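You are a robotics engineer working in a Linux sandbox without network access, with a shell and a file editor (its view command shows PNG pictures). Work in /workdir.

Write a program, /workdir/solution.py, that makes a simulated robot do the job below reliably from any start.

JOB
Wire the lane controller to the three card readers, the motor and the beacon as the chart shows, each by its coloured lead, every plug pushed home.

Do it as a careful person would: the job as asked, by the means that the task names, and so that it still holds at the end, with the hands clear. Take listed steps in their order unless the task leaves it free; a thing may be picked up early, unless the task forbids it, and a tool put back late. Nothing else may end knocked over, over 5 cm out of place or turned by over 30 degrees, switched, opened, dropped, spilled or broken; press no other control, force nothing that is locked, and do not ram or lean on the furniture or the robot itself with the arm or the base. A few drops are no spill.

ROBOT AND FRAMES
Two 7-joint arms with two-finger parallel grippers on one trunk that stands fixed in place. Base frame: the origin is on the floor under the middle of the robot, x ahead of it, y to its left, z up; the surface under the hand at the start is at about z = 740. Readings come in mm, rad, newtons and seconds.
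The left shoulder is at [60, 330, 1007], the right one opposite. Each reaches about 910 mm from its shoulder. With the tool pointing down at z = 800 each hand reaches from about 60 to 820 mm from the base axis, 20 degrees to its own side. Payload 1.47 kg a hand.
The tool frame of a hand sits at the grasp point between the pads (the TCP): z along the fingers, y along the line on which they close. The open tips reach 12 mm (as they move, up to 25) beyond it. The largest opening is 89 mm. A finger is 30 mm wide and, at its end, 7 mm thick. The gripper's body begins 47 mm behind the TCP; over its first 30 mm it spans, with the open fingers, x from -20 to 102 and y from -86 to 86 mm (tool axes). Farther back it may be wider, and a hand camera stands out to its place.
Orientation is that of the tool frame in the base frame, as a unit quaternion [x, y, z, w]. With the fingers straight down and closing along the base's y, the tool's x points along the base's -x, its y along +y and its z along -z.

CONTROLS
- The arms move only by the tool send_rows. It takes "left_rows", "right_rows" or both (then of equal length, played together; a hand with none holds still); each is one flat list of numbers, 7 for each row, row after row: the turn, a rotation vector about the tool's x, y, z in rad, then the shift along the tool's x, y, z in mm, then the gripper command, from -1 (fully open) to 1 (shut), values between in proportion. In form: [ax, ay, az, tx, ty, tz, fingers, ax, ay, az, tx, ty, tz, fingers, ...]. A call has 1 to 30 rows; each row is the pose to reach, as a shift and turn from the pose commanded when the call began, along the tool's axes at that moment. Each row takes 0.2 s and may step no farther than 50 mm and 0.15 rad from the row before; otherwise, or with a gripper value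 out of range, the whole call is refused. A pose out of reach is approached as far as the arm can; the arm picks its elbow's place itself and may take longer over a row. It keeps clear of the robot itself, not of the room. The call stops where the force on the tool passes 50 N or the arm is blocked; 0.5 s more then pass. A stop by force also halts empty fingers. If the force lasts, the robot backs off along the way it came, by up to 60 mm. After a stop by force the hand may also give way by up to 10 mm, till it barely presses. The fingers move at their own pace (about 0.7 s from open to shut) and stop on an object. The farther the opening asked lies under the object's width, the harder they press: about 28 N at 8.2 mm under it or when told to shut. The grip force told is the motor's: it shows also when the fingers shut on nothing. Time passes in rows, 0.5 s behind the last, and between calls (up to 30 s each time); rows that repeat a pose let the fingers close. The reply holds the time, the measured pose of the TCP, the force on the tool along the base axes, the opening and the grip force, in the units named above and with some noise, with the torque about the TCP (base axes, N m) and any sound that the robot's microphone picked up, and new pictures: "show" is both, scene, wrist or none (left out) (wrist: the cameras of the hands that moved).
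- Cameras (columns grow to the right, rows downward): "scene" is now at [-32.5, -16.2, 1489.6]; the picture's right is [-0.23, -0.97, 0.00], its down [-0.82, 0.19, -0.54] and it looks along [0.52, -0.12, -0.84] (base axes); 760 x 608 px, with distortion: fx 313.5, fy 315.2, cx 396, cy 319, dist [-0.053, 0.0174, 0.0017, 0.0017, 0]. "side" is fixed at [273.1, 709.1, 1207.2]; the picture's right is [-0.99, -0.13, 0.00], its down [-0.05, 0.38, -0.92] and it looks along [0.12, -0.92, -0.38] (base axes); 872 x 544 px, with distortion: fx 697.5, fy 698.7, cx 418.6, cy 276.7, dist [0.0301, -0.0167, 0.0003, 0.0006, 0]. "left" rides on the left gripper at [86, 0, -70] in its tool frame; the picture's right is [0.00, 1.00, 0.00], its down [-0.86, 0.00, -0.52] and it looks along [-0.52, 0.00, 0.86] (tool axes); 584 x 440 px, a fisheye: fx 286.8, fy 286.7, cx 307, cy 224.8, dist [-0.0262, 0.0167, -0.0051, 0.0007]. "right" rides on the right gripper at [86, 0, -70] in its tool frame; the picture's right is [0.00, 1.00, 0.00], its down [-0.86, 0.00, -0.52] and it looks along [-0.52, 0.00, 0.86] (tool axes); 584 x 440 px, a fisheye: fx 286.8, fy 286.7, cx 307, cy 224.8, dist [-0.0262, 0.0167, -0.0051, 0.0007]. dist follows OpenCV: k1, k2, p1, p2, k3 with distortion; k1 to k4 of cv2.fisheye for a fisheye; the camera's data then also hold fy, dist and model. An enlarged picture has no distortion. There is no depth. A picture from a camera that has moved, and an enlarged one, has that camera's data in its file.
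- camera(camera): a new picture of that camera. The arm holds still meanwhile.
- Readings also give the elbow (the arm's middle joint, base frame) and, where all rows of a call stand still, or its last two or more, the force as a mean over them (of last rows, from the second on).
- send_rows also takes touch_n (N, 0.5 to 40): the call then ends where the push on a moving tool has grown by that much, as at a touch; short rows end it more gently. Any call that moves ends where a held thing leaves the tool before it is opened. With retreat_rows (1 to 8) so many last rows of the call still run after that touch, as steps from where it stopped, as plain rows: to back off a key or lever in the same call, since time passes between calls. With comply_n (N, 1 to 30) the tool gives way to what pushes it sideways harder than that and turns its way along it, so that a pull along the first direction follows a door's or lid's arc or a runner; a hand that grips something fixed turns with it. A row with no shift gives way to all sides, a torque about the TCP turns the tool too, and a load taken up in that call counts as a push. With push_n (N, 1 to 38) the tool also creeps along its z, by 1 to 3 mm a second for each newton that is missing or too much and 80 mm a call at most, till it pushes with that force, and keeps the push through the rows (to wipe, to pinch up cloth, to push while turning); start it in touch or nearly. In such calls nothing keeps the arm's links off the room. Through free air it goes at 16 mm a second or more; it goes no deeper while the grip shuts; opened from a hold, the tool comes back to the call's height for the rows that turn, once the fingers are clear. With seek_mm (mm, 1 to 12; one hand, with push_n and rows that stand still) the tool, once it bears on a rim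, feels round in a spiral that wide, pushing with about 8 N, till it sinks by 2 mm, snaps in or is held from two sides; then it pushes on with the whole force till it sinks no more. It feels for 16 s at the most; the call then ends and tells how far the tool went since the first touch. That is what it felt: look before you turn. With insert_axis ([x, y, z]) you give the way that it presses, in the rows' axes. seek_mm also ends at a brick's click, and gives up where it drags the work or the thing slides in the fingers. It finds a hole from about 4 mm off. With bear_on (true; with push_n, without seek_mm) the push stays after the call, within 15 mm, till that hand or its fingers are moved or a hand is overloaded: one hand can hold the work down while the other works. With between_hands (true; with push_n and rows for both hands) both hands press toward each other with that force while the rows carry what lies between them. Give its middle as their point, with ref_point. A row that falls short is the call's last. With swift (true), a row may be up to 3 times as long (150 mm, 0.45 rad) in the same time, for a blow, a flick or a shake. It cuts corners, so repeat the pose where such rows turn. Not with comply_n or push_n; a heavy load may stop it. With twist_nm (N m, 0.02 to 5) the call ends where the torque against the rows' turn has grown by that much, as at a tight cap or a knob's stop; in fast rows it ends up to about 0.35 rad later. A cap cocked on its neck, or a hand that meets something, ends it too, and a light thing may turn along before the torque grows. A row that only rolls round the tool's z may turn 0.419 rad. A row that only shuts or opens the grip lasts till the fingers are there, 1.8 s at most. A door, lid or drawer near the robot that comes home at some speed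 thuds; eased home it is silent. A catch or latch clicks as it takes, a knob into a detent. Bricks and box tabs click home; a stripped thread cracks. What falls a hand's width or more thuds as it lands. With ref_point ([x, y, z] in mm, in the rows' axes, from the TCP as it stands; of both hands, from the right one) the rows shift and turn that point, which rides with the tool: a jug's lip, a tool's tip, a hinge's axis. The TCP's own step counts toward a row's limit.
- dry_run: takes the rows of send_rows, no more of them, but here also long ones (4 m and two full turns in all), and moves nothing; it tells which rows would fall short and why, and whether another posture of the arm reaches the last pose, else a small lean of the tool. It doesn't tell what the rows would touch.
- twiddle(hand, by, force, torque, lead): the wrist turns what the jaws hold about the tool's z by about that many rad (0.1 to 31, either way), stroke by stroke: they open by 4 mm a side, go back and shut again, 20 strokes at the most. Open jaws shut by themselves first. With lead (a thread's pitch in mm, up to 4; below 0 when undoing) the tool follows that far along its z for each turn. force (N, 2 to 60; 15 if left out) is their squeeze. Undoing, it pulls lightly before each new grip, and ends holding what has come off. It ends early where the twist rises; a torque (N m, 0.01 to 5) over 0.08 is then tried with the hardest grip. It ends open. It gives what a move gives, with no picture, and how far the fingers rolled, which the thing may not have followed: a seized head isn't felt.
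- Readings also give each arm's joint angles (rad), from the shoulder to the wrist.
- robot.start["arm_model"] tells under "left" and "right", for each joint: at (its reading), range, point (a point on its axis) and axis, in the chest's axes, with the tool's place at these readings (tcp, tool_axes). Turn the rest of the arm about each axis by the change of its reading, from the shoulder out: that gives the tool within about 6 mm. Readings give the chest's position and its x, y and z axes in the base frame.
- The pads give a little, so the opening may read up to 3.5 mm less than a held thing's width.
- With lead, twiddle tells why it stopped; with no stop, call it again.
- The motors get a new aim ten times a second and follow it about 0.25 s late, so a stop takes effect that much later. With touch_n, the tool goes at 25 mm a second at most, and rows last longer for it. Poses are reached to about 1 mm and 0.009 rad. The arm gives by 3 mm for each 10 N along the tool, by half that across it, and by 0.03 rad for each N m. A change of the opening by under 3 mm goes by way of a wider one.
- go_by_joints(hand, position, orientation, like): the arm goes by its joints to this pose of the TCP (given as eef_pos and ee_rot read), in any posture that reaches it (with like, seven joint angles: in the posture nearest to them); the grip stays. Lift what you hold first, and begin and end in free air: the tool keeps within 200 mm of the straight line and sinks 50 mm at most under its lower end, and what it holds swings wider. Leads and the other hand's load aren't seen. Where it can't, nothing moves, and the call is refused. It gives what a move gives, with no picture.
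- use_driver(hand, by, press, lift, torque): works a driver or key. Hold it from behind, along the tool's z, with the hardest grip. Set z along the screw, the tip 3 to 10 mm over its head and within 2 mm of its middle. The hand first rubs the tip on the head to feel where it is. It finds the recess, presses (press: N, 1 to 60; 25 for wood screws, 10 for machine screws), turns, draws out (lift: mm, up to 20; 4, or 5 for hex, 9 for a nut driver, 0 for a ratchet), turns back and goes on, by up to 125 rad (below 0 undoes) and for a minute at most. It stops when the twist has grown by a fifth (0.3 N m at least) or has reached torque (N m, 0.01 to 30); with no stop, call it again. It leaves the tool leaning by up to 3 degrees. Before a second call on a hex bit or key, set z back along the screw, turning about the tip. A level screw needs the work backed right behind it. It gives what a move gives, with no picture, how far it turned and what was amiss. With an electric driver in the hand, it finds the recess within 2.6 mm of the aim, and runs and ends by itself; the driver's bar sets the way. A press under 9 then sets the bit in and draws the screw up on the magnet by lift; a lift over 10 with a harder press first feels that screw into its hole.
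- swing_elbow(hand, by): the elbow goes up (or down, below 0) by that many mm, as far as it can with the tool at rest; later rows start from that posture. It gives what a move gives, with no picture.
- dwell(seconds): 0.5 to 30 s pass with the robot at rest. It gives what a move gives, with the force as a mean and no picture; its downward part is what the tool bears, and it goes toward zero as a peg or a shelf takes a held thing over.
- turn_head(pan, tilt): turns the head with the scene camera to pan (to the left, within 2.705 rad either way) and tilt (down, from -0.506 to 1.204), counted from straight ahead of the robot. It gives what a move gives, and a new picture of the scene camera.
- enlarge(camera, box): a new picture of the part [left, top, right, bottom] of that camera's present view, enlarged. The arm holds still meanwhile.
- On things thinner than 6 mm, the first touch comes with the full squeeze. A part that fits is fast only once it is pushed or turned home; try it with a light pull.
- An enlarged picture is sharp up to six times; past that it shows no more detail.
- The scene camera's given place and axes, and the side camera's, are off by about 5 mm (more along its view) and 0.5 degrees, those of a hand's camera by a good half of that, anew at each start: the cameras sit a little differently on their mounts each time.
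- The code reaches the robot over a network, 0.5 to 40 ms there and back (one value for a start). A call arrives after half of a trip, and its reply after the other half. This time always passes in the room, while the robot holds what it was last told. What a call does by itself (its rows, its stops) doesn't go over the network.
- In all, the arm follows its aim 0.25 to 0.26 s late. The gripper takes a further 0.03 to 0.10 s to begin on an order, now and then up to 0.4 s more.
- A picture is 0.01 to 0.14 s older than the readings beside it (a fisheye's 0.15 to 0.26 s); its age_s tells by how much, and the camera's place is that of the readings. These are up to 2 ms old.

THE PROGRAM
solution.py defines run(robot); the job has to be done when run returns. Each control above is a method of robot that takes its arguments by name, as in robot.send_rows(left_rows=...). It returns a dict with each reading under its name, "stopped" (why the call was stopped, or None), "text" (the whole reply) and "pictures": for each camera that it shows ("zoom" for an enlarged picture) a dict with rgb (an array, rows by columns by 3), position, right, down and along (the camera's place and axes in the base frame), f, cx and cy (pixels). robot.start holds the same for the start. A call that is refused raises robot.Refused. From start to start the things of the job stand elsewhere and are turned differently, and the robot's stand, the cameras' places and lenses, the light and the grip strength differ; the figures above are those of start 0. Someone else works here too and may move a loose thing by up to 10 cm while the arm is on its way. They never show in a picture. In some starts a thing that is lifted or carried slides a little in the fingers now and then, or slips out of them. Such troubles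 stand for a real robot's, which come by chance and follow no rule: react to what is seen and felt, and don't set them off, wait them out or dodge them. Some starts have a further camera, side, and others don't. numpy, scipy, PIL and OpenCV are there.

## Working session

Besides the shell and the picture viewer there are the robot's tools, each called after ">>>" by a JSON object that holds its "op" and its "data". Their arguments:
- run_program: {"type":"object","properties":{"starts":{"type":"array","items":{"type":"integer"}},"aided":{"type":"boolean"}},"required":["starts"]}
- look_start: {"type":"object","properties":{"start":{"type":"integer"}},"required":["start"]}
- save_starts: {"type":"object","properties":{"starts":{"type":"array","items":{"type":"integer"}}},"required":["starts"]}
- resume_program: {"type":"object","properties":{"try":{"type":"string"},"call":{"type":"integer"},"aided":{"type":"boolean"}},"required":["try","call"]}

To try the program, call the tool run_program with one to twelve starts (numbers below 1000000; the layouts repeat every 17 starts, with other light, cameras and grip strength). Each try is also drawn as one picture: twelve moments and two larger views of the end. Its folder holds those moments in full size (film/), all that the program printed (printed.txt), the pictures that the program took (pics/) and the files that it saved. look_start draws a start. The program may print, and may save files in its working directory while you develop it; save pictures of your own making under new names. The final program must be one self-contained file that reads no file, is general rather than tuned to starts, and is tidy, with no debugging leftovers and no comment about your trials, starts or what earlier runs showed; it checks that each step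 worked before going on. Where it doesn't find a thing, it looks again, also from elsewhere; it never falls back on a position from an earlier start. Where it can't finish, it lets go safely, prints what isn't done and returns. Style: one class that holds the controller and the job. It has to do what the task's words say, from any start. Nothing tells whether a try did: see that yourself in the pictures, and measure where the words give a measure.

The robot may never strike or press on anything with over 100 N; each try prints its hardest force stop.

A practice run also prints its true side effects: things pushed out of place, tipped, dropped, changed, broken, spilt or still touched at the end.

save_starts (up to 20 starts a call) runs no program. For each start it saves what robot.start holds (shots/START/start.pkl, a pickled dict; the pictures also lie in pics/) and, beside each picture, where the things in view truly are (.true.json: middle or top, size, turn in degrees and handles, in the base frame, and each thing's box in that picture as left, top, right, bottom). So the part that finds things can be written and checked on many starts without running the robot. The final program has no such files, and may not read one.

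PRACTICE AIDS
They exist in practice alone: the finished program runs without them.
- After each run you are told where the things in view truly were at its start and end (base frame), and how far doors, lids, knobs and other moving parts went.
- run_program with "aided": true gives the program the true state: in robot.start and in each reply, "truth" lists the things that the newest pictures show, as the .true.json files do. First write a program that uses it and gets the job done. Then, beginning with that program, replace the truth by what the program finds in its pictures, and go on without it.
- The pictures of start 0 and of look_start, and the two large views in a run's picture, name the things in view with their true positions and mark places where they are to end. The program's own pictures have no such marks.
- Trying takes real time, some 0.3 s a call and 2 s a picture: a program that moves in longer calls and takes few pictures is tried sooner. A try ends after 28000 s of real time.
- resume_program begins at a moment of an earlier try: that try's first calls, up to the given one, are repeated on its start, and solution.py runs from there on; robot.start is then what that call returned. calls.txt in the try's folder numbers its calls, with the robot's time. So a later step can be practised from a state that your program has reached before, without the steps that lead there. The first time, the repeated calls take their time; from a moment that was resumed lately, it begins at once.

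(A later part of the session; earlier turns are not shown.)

```bash
cd /workdir; ls; ls dev runs shots | head -80; cat dev/cam.py dev/kin.py dev/base.py dev/sheet.py
```

```text
dev
pics
runs
shots
solution.py
start0
v
dev:
base.py
cam.py
k1.py
k2.py
kin.py
s1.py
sheet.py

runs:
002_start0
003_start0
004_start0
005_start0
006_start0

shots:
0
1
10
11
12
13
14
15
16
17
18
19
2
20
21
22
23
24
25
26
27
28
29
3
30
31
32
33
34
35
36
4
5
6
7
8
9
import numpy as np, cv2, json, pickle
from PIL import Image
class Cam:
    def __init__(s,p):
        s.rgb=p.get('rgb'); s.pos=np.array(p['position'],float)
        s.R=np.array([p['right'],p['down'],p['along']],float).T
        u,_,vt=np.linalg.svd(s.R); s.R=u@vt
        s.f=p['f']; s.fy=p.get('fy',p['f']); s.cx=p['cx']; s.cy=p['cy']
        s.dist=np.array(p.get('dist',[0]*5),float); s.model=p.get('model','pin')
        s.K=np.array([[s.f,0,s.cx],[0,s.fy,s.cy],[0,0,1]])
    def proj(s,P):
        P=np.asarray(P,float); q=(P-s.pos)@s.R
        x,y,z=q[...,0],q[...,1],q[...,2]
        if s.model=='fisheye':
            r=np.hypot(x,y)+1e-12; t=np.arctan2(r,z); k=s.dist
            td=t*(1+k[0]*t**2+k[1]*t**4+k[2]*t**6+k[3]*t**8)
            a,b=x/r*td,y/r*td
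        else:
            a,b=x/z,y/z
            if s.model=='radial':
                k1,k2,p1,p2,k3=s.dist; r2=a*a+b*b; g=1+k1*r2+k2*r2**2+k3*r2**3
                a,b=a*g+2*p1*a*b+p2*(r2+2*a*a), b*g+p1*(r2+2*b*b)+2*p2*a*b
        return np.stack([a*s.f+s.cx,b*s.fy+s.cy],-1)
    def ray(s,uv):
        uv=np.asarray(uv,float); sh=uv.shape[:-1]; u=uv.reshape(-1,1,2)
        if s.model=='fisheye': n=cv2.fisheye.undistortPoints(u,s.K,s.dist)
        elif s.model=='radial': n=cv2.undistortPoints(u,s.K,s.dist)
        else: n=(u-[s.cx,s.cy])/[s.f,s.fy]
        n=n.reshape(-1,2); d=np.c_[n,np.ones(len(n))]@s.R.T
        return (d/np.linalg.norm(d,axis=1,keepdims=True)).reshape(sh+(3,))
    def onz(s,uv,z):
        d=s.ray(uv); return s.pos+d*((z-s.pos[2])/d[...,2:3])
    def onplane(s,uv,p,n):
        d=s.ray(uv); n=np.asarray(n,float); return s.pos+d*(((np.asarray(p)-s.pos)@n)/(d@n))[...,None]
    def warp(s,o,ex,ey,nx,ny):
        g=np.asarray(o,float)+np.arange(nx)[None,:,None]*np.asarray(ex,float)+np.arange(ny)[:,None,None]*np.asarray(ey,float)
        uv=s.proj(g).astype(np.float32)
        return cv2.remap(s.rgb,uv[...,0],uv[...,1],cv2.INTER_CUBIC)
def load(png):
    p=json.load(open(png[:-4]+'.json')); p['rgb']=np.array(Image.open(png).convert('RGB')); return Cam(p)
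def tri(cams,uvs):
    A=np.zeros((3,3));b=np.zeros(3)
    for c,u in zip(cams,uvs):
        d=c.ray(np.array(u,float)); M=np.eye(3)-np.outer(d,d); A+=M; b+=M@c.pos
    P=np.linalg.solve(A,b)
    return P,[np.linalg.norm(c.proj(P)-u) for c,u in zip(cams,uvs)]
import numpy as np, pickle
from scipy.spatial.transform import Rotation as Rot
def rot(a,t):
    K=np.array([[0,-a[2],a[1]],[a[2],0,-a[0]],[-a[1],a[0],0]])
    return np.eye(3)+np.sin(t)*K+(1-np.cos(t))*K@K
def down(yaw=0.0,pitch=0.0):
    return (Rot.from_euler('z',yaw)*Rot.from_euler('y',-pitch)*Rot.from_quat([0,1,0,0])).as_matrix()
class Arm:
    def __init__(s,st,h):
        m=st['arm_model'][h]; s.at=np.array(m['at']); s.rng=np.array(m['range'])
        C=np.array(st['chest axes']).T; o=np.array(st['chest position'])
        s.pt=np.array(m['point'])@C.T+o; s.ax=np.array(m['axis'])@C.T; s.ax/=np.linalg.norm(s.ax,axis=1,keepdims=True)
        s.tcp=C@np.array(m['tcp'])+o; s.R=C@np.array(m['tool_axes']).T
    def fk(s,q):
        R=np.eye(3); t=np.zeros(3); P=[];A=[]
        for i in range(7):
            P.append(R@s.pt[i]+t); A.append(R@s.ax[i])
            Ri=rot(s.ax[i],q[i]-s.at[i]); t=t+R@(s.pt[i]-Ri@s.pt[i]); R=R@Ri
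        return R@s.tcp+t,R@s.R,np.array(P),np.array(A)
    def ik(s,p,R,q,it=100,lim=True):
        q=np.array(q,float)
        for _ in range(it):
            t,Rt,P,A=s.fk(q)
            e=np.r_[(p-t)/300,Rot.from_matrix(R@Rt.T).as_rotvec()]
            if np.linalg.norm(e)<1e-4: return q,True
            J=np.vstack([np.cross(A,t-P).T/300,A.T])
            dq=J.T@np.linalg.solve(J@J.T+1e-4*np.eye(6),e)
            dq*=min(1,0.3/np.abs(dq).max())
            q=q+dq
            if lim: q=np.clip(q,s.rng[:,0],s.rng[:,1])
        return q,False
def att(yaw,lean):
    d=np.array([np.cos(yaw),np.sin(yaw),0]); u=np.array([0,0,1.])
    z=d*np.sin(lean)-u*np.cos(lean); x=d*np.cos(lean)+u*np.sin(lean)
    return np.array([x,np.cross(z,x),z]).T
import numpy as np, cv2
from scipy.spatial.transform import Rotation as Rot
np.set_printoptions(precision=2,suppress=True,linewidth=200)
def down(yaw=0.0,pitch=0.0):
    return (Rot.from_euler('z',yaw)*Rot.from_euler('y',-pitch)*Rot.from_quat([0,1,0,0])).as_matrix()
def att(yaw,lean):
    yaw,lean=np.radians([yaw,lean])
    d=np.array([np.cos(yaw),np.sin(yaw),0]); u=np.array([0,0,1.])
    z=d*np.sin(lean)-u*np.cos(lean); x=d*np.cos(lean)+u*np.sin(lean)
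    return np.array([x,np.cross(z,x),z]).T
def gcmd(w): return float(np.clip(1-2*w/88.7,-1,1))
class B:
    def __init__(s,robot):
        s.r=robot; s.last=robot.start; s.grip={h:(-1 if s.last[h+'_finger_force']<5 else 1) for h in ('left','right')}
    def pose(s,h):
        return np.array(s.last[h+'_eef_pos'],float),Rot.from_quat(s.last[h+'_ee_rot']).as_matrix()
    def move(s,h,p=None,R=None,g=None,step=30,rstep=0.12,hold=2,verbose=False,**kw):
        if g is not None: s.grip[h]=g
        while True:
            p0,R0=s.pose(h)
            p=p0 if p is None else np.array(p,float); R=R0 if R is None else R
            t=R0.T@(p-p0); a=Rot.from_matrix(R0.T@R).as_rotvec()
            n=max(1,int(np.ceil(max(np.linalg.norm(t)/step,np.linalg.norm(a)/rstep))))
            rows=[[*(a*k/n),*(t*k/n),s.grip[h]] for k in range(1,n+1)]
            rows+= [rows[-1]]*hold
            s.last=s.r.send_rows(**{h+'_rows':[float(x) for r in rows[:30] for x in r]},**kw)
            if verbose or s.last['stopped']: s.say()
            if n<=30 or s.last['stopped']: break
        return s.last
    def say(s):
        print(*('\n      '+l for l in s.last['text'].split('\n') if 'joints allow' not in l and not l.startswith(('left_','right_','chest','head','time'))))
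    def joints(s,h,p,R,like):
        s.last=s.r.go_by_joints(hand=h,position=[float(x) for x in p],orientation=Rot.from_matrix(R).as_quat().tolist(),like=like)
    def rep(s,h,tag=''):
        l=s.last; p,R=s.pose(h)
        yaw=np.degrees(np.arctan2(R[0,1],-R[1,1])); 
        print(tag,'t',l['time'],h,l[h+'_eef_pos'],'yaw %.2f lean %.2f roll %.2f'%(yaw,np.degrees(np.arcsin(R[2,0])),np.degrees(np.arcsin(R[2,1]))),'F',l[h+'_force'],'M',l[h+'_moment'],'w',l[h+'_width'],l[h+'_finger_force'],l[h+'_joint angles'],l['stopped'])
import sys,glob
from PIL import Image, ImageDraw
def sheet(fs,out='v/t.png',cols=4,w=500):
    rows=(len(fs)+cols-1)//cols
    W=Image.new('RGB',(cols*w,rows*w))
    for k,f in enumerate(fs):
        im=Image.open(f).convert('RGB'); s=w/max(im.size); im=im.resize((int(im.size[0]*s),int(im.size[1]*s)),Image.LANCZOS)
        ImageDraw.Draw(im).text((3,3),f.split('/')[-1],fill=(255,0,255))
        W.paste(im,((k%cols)*w,(k//cols)*w))
    W.save(out)
if __name__=='__main__':
    import os
    sheet(sys.argv[3:],cols=int(sys.argv[1]),w=int(sys.argv[2]),out=os.environ.get('OUT','v/t.png'))
```

```bash
cd /workdir; cat solution.py; cat dev/s1.py; cat shots/0/pics/000_scene.true.json | head -150
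```

```text
import numpy as np, cv2
from scipy.spatial.transform import Rotation as Rot
np.set_printoptions(precision=2,suppress=True,linewidth=200)
def down(yaw=0.0,pitch=0.0):
    return (Rot.from_euler('z',yaw)*Rot.from_euler('y',-pitch)*Rot.from_quat([0,1,0,0])).as_matrix()
def att(yaw,lean):
    yaw,lean=np.radians([yaw,lean])
    d=np.array([np.cos(yaw),np.sin(yaw),0]); u=np.array([0,0,1.])
    z=d*np.sin(lean)-u*np.cos(lean); x=d*np.cos(lean)+u*np.sin(lean)
    return np.array([x,np.cross(z,x),z]).T
def gcmd(w): return float(np.clip(1-2*w/88.7,-1,1))
class B:
    def __init__(s,robot):
        s.r=robot; s.last=robot.start; s.grip={h:(-1 if s.last[h+'_finger_force']<5 else 1) for h in ('left','right')}
    def pose(s,h):
        return np.array(s.last[h+'_eef_pos'],float),Rot.from_quat(s.last[h+'_ee_rot']).as_matrix()
    def move(s,h,p=None,R=None,g=None,step=30,rstep=0.12,hold=2,verbose=False,**kw):
        if g is not None: s.grip[h]=g
        while True:
            p0,R0=s.pose(h)
            p=p0 if p is None else np.array(p,float); R=R0 if R is None else R
            t=R0.T@(p-p0); a=Rot.from_matrix(R0.T@R).as_rotvec()
            n=max(1,int(np.ceil(max(np.linalg.norm(t)/step,np.linalg.norm(a)/rstep))))
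            rows=[[*(a*k/n),*(t*k/n),s.grip[h]] for k in range(1,n+1)]
            rows+= [rows[-1]]*hold
            s.last=s.r.send_rows(**{h+'_rows':[float(x) for r in rows[:30] for x in r]},**kw)
            if verbose or s.last['stopped']: s.say()
            if n<=30 or s.last['stopped']: break
        return s.last
    def say(s):
        print(*('\n      '+l for l in s.last['text'].split('\n') if 'joints allow' not in l and not l.startswith(('left_','right_','chest','head','time'))))
    def joints(s,h,p,R,like):
        s.last=s.r.go_by_joints(hand=h,position=[float(x) for x in p],orientation=Rot.from_matrix(R).as_quat().tolist(),like=like)
    def rep(s,h,tag=''):
        l=s.last; p,R=s.pose(h)
        yaw=np.degrees(np.arctan2(R[0,1],-R[1,1])); 
        print(tag,'t',l['time'],h,l[h+'_eef_pos'],'yaw %.2f lean %.2f roll %.2f'%(yaw,np.degrees(np.arcsin(R[2,0])),np.degrees(np.arcsin(R[2,1]))),'F',l[h+'_force'],'M',l[h+'_moment'],'w',l[h+'_width'],l[h+'_finger_force'],l[h+'_joint angles'],l['stopped'])
def run(robot):
    b=B(robot)
    b.joints('left',[450,200,950],att(-90,0),[0.3,0,0,2.3,0,0.6,-1.2]); b.rep('left')
    b.joints('right',[450,-200,930],att(90,85),[0,0,0,2.3,-1.5,1,0]); b.rep('right')
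    def shot():
        c=robot.camera(camera='right')['pictures']['right']
        q=np.array([c['right'],c['down'],c['along']])@(b.pose('left')[0]+[0,0,60]-c['position'])
        r=np.hypot(q[0],q[1]); t=np.arctan2(r,q[2]); u,v=c['cx']+c['f']*t*q[0]/r,c['cy']+c['f']*t*q[1]/r
        robot.enlarge(camera='right',box=[int(u-70),max(0,int(v-70)),int(u+70),int(v+70)]); b.rep('left')
    for w in (28,14):
        b.move('left',g=gcmd(w),hold=5); shot()
    b.move('left',R=att(0,0),g=gcmd(28),hold=5); shot()
    b.move('left',p=[450,200,900],hold=5); shot()
    robot.dwell(seconds=30);robot.dwell(seconds=30)
import sys; sys.path.insert(0,'dev')
from cam import *
from scipy.optimize import least_squares
from scipy.spatial.transform import Rotation as Rot
np.set_printoptions(precision=2,suppress=True,linewidth=200)
Y=np.array([229,146,63,-26,-72,-118,-165,-211,-328,-448.])
obs=[]
for n,h in (('006',0),('009',0),('013',0),('016',0),('019',0),('023',0),('028',1),('031',1),('034',1),('038',1),('041',1),('044',1)):
    c=load(f'runs/003_start0/pics/{n}_zoom.png')
    for k,y in enumerate(Y):
        uv=c.proj([565,y,780])
        if not(15<uv[0]<570 and 15<uv[1]<570): continue
        o=np.array([565,y+14,793.])
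        g=c.warp(o,[0,-.2,0],[0,0,-.2],140,140).mean(2)
        lo,hi=np.percentile(g,1),np.percentile(g,70)
        m=(g<(lo+hi)/2).astype(np.uint8)
        N,lab,st,ce=cv2.connectedComponentsWithStats(m)
        j=[i for i in range(1,N) if st[i,4]>400 and st[i,0]>0 and st[i,1]>0 and st[i,1]+st[i,3]<140]
        if len(j)!=1: continue
        j=j[0]; P=o+[0,-.2*ce[j,0],-.2*ce[j,1]]
        print(n,k,P,st[j,2:4]*.2)
        obs.append((c,h,k,c.proj(P)))
def res(x):
    P=x[12:].reshape(-1,3); r=[]
    for c,h,k,uv in obs:
        d=x[6*h:6*h+6]
        q=Rot.from_rotvec(d[3:]).as_matrix().T@((P[k]-c.pos)@c.R-d[:3])
        r+=list((q[:2]/q[2]*c.f+[c.cx,c.cy]-uv)/0.2)
    return np.r_[r,x[:12]/np.tile([2,2,3,.005,.005,.005],2)]
x0=np.r_[np.zeros(12),np.c_[np.full(10,565),Y,np.full(10,780)].ravel()]
s=least_squares(res,x0)
print(s.x[:12].reshape(2,6)*[1,1,1,57.3,57.3,57.3]); print(s.x[12:].reshape(-1,3)); print(np.sqrt(np.mean(s.fun**2))*.2)
print(np.sqrt(np.diag(np.linalg.inv(s.jac.T@s.jac))))
{"time_s": 0.0, "things": [{"name": "yellow lead", "centre": [485.0, 57.0, 743.0], "corners": [[469.0, 159.0, 742.0], [471.0, -58.0, 747.0], [511.0, -56.0, 747.0], [496.0, 158.0, 742.0]], "top_z": 747.0, "box": [291, 300, 368, 330]}, {"name": "yellow plug", "centre": [472.0, -81.0, 747.0], "size": [16.0, 14.0, 51.0], "yaw": -177.0, "tilt": 90, "foot_top_z": [740.0, 754.0], "box": [368, 306, 385, 314]}, {"name": "yellow plug", "centre": [512.0, -79.0, 747.0], "size": [16.0, 14.0, 51.0], "yaw": -177.0, "tilt": 90, "foot_top_z": [740.0, 754.0], "box": [364, 295, 382, 303]}, {"name": "green lead", "centre": [318.0, -9.0, 747.0], "corners": [[284.0, -118.0, 747.0], [324.0, -124.0, 747.0], [353.0, 77.0, 750.0], [304.0, 83.0, 744.0]], "top_z": 756.0, "box": [321, 348, 404, 379]}, {"name":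 "green plug", "centre": [281.0, -141.0, 747.0], "size": [16.0, 14.0, 51.0], "yaw": 172.0, "tilt": 90, "foot_top_z": [740.0, 754.0], "box": [404, 361, 423, 369]}, {"name": "green plug", "centre": [320.0, -147.0, 747.0], "size": [16.0, 14.0, 51.0], "yaw": 172.0, "tilt": 90, "foot_top_z": [740.0, 754.0], "box": [402, 347, 422, 355]}, {"name": "blue lead", "centre": [317.0, 145.0, 743.0], "corners": [[259.0, 245.0, 742.0], [350.0, 16.0, 747.0], [387.0, 32.0, 747.0], [290.0, 258.0, 742.0]], "top_z": 747.0, "box": [256, 343, 349, 408]}, {"name": "blue plug", "centre": [359.0, -6.0, 747.0], "size": [16.0, 14.0, 51.0], "yaw": -157.0, "tilt": 90, "foot_top_z": [740.0, 754.0], "box": [348, 342, 366, 355]}, {"name": "blue plug", "centre": [396.0, 10.0, 747.0], "size": [16.0, 14.0, 51.0], "yaw": -157.0, "tilt": 90, "foot_top_z": [740.0, 754.0], "box": [341, 331, 358, 344]}, {"name": "red lead", "centre": [338.0, -366.0, 743.0], "corners": [[316.0, -463.0, 742.0], [344.0, -464.0, 742.0], [366.0, -254.0, 747.0], [326.0, -251.0, 747.0]], "top_z": 747.0, "box": [445, 319, 522, 341]}, {"name": "red plug", "centre": [328.0, -229.0, 747.0], "size": [14.0, 14.0, 48.0], "yaw": -4.0, "tilt": 90, "foot_top_z": [740.0, 754.0], "box": [432, 339, 449, 346]}, {"name": "red plug", "centre": [368.0, -232.0, 747.0], "size": [14.0, 14.0, 48.0], "yaw": -4.0, "tilt": 90, "foot_top_z": [740.0, 754.0], "box": [429, 326, 445, 333]}, {"name": "orange lead", "centre": [397.0, -296.0, 743.0], "corners": [[368.0, -389.0, 742.0], [396.0, -397.0, 742.0], [439.0, -199.0, 747.0], [407.0, -176.0, 747.0]], "top_z": 747.0, "box": [415, 307, 491, 326]}, {"name": "orange plug", "centre": [420.0, -158.0, 747.0], "size": [14.0, 14.0, 48.0], "yaw": -37.0, "tilt": 90, "foot_top_z": [740.0, 754.0], "box": [399, 315, 415, 323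]}, {"name": "orange plug", "centre": [452.0, -182.0, 747.0], "size": [14.0, 14.0, 48.0], "yaw": -37.0, "tilt": 90, "foot_top_z": [740.0, 754.0], "box": [404, 305, 420, 313]}]}
```

View /workdir/start0/pics/000_scene.png

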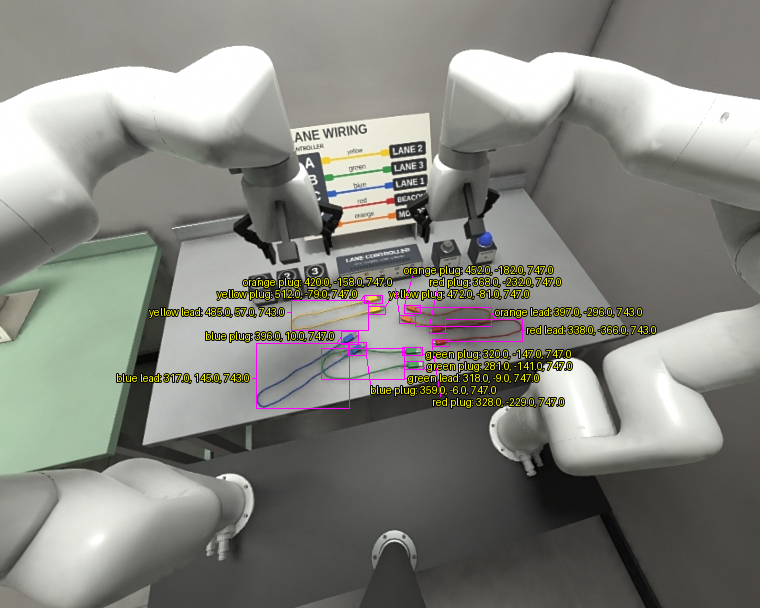

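```bash
cd /workdir; for r in runs/*; do echo $r; ls $r/pics | grep png | tr '\n' ' '; echo; done; cat runs/002_start0/calls.txt | cut -c1-200 | head -40; ls v
```

```text
runs/002_start0
000_left.png 000_right.png 000_scene.png 000_side.png 003_right.png 004_zoom.png 007_right.png 008_zoom.png 010_right.png 011_zoom.png 014_right.png 015_zoom.png 018_right.png 019_zoom.png 023_left.png 024_zoom.png 025_scene.png 026_zoom.png 027_side.png 
runs/003_start0
000_left.png 000_right.png 000_scene.png 000_side.png 005_left.png 006_zoom.png 008_left.png 009_zoom.png 012_left.png 013_zoom.png 015_left.png 016_zoom.png 018_left.png 019_zoom.png 022_left.png 023_zoom.png 027_right.png 028_zoom.png 030_right.png 031_zoom.png 033_right.png 034_zoom.png 037_right.png 038_zoom.png 040_right.png 041_zoom.png 043_right.png 044_zoom.png 048_left.png 051_left.png 052_zoom.png 053_side.png 055_left.png 056_zoom.png 
runs/004_start0
000_left.png 000_right.png 000_scene.png 000_side.png 006_left.png 011_left.png 012_zoom.png 014_left.png 015_side.png 018_left.png 019_side.png 022_left.png 023_zoom.png 024_zoom.png 044_left.png 045_zoom.png 046_zoom.png 
runs/005_start0
023_left.png 027_zoom.png 035_zoom.png 
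runs/006_start0
000_left.png 000_right.png 000_scene.png 000_side.png 005_right.png 006_zoom.png 008_right.png 009_zoom.png 012_right.png 013_zoom.png 015_right.png 016_zoom.png 
1 2.3 s send_rows
2 4.4 s send_rows
3 4.4 s camera
4 4.5 s enlarge
5 5.7 s send_rows
6 5.7 s camera
7 5.8 s enlarge
8 8.2 s send_rows
9 8.3 s camera
10 8.3 s enlarge
11 12.0 s send_rows
12 12.1 s camera
13 12.1 s enlarge
14 18.1 s send_rows
15 18.1 s camera
16 18.1 s enlarge
17 21.2 s send_rows
18 23.6 s send_rows
19 23.6 s camera
20 23.7 s enlarge
21 23.7 s camera
22 23.8 s enlarge
23 23.8 s camera
scenes_a.png
scenes_b.png
scenes_c.png
t.png
```

```bash
cd /workdir; python3 dev/sheet.py 3 640 runs/002_start0/pics/{025_scene,026_zoom,004_zoom}.png runs/003_start0/pics/{005_left,006_zoom,013_zoom}.png
```

```text
(no output)
```

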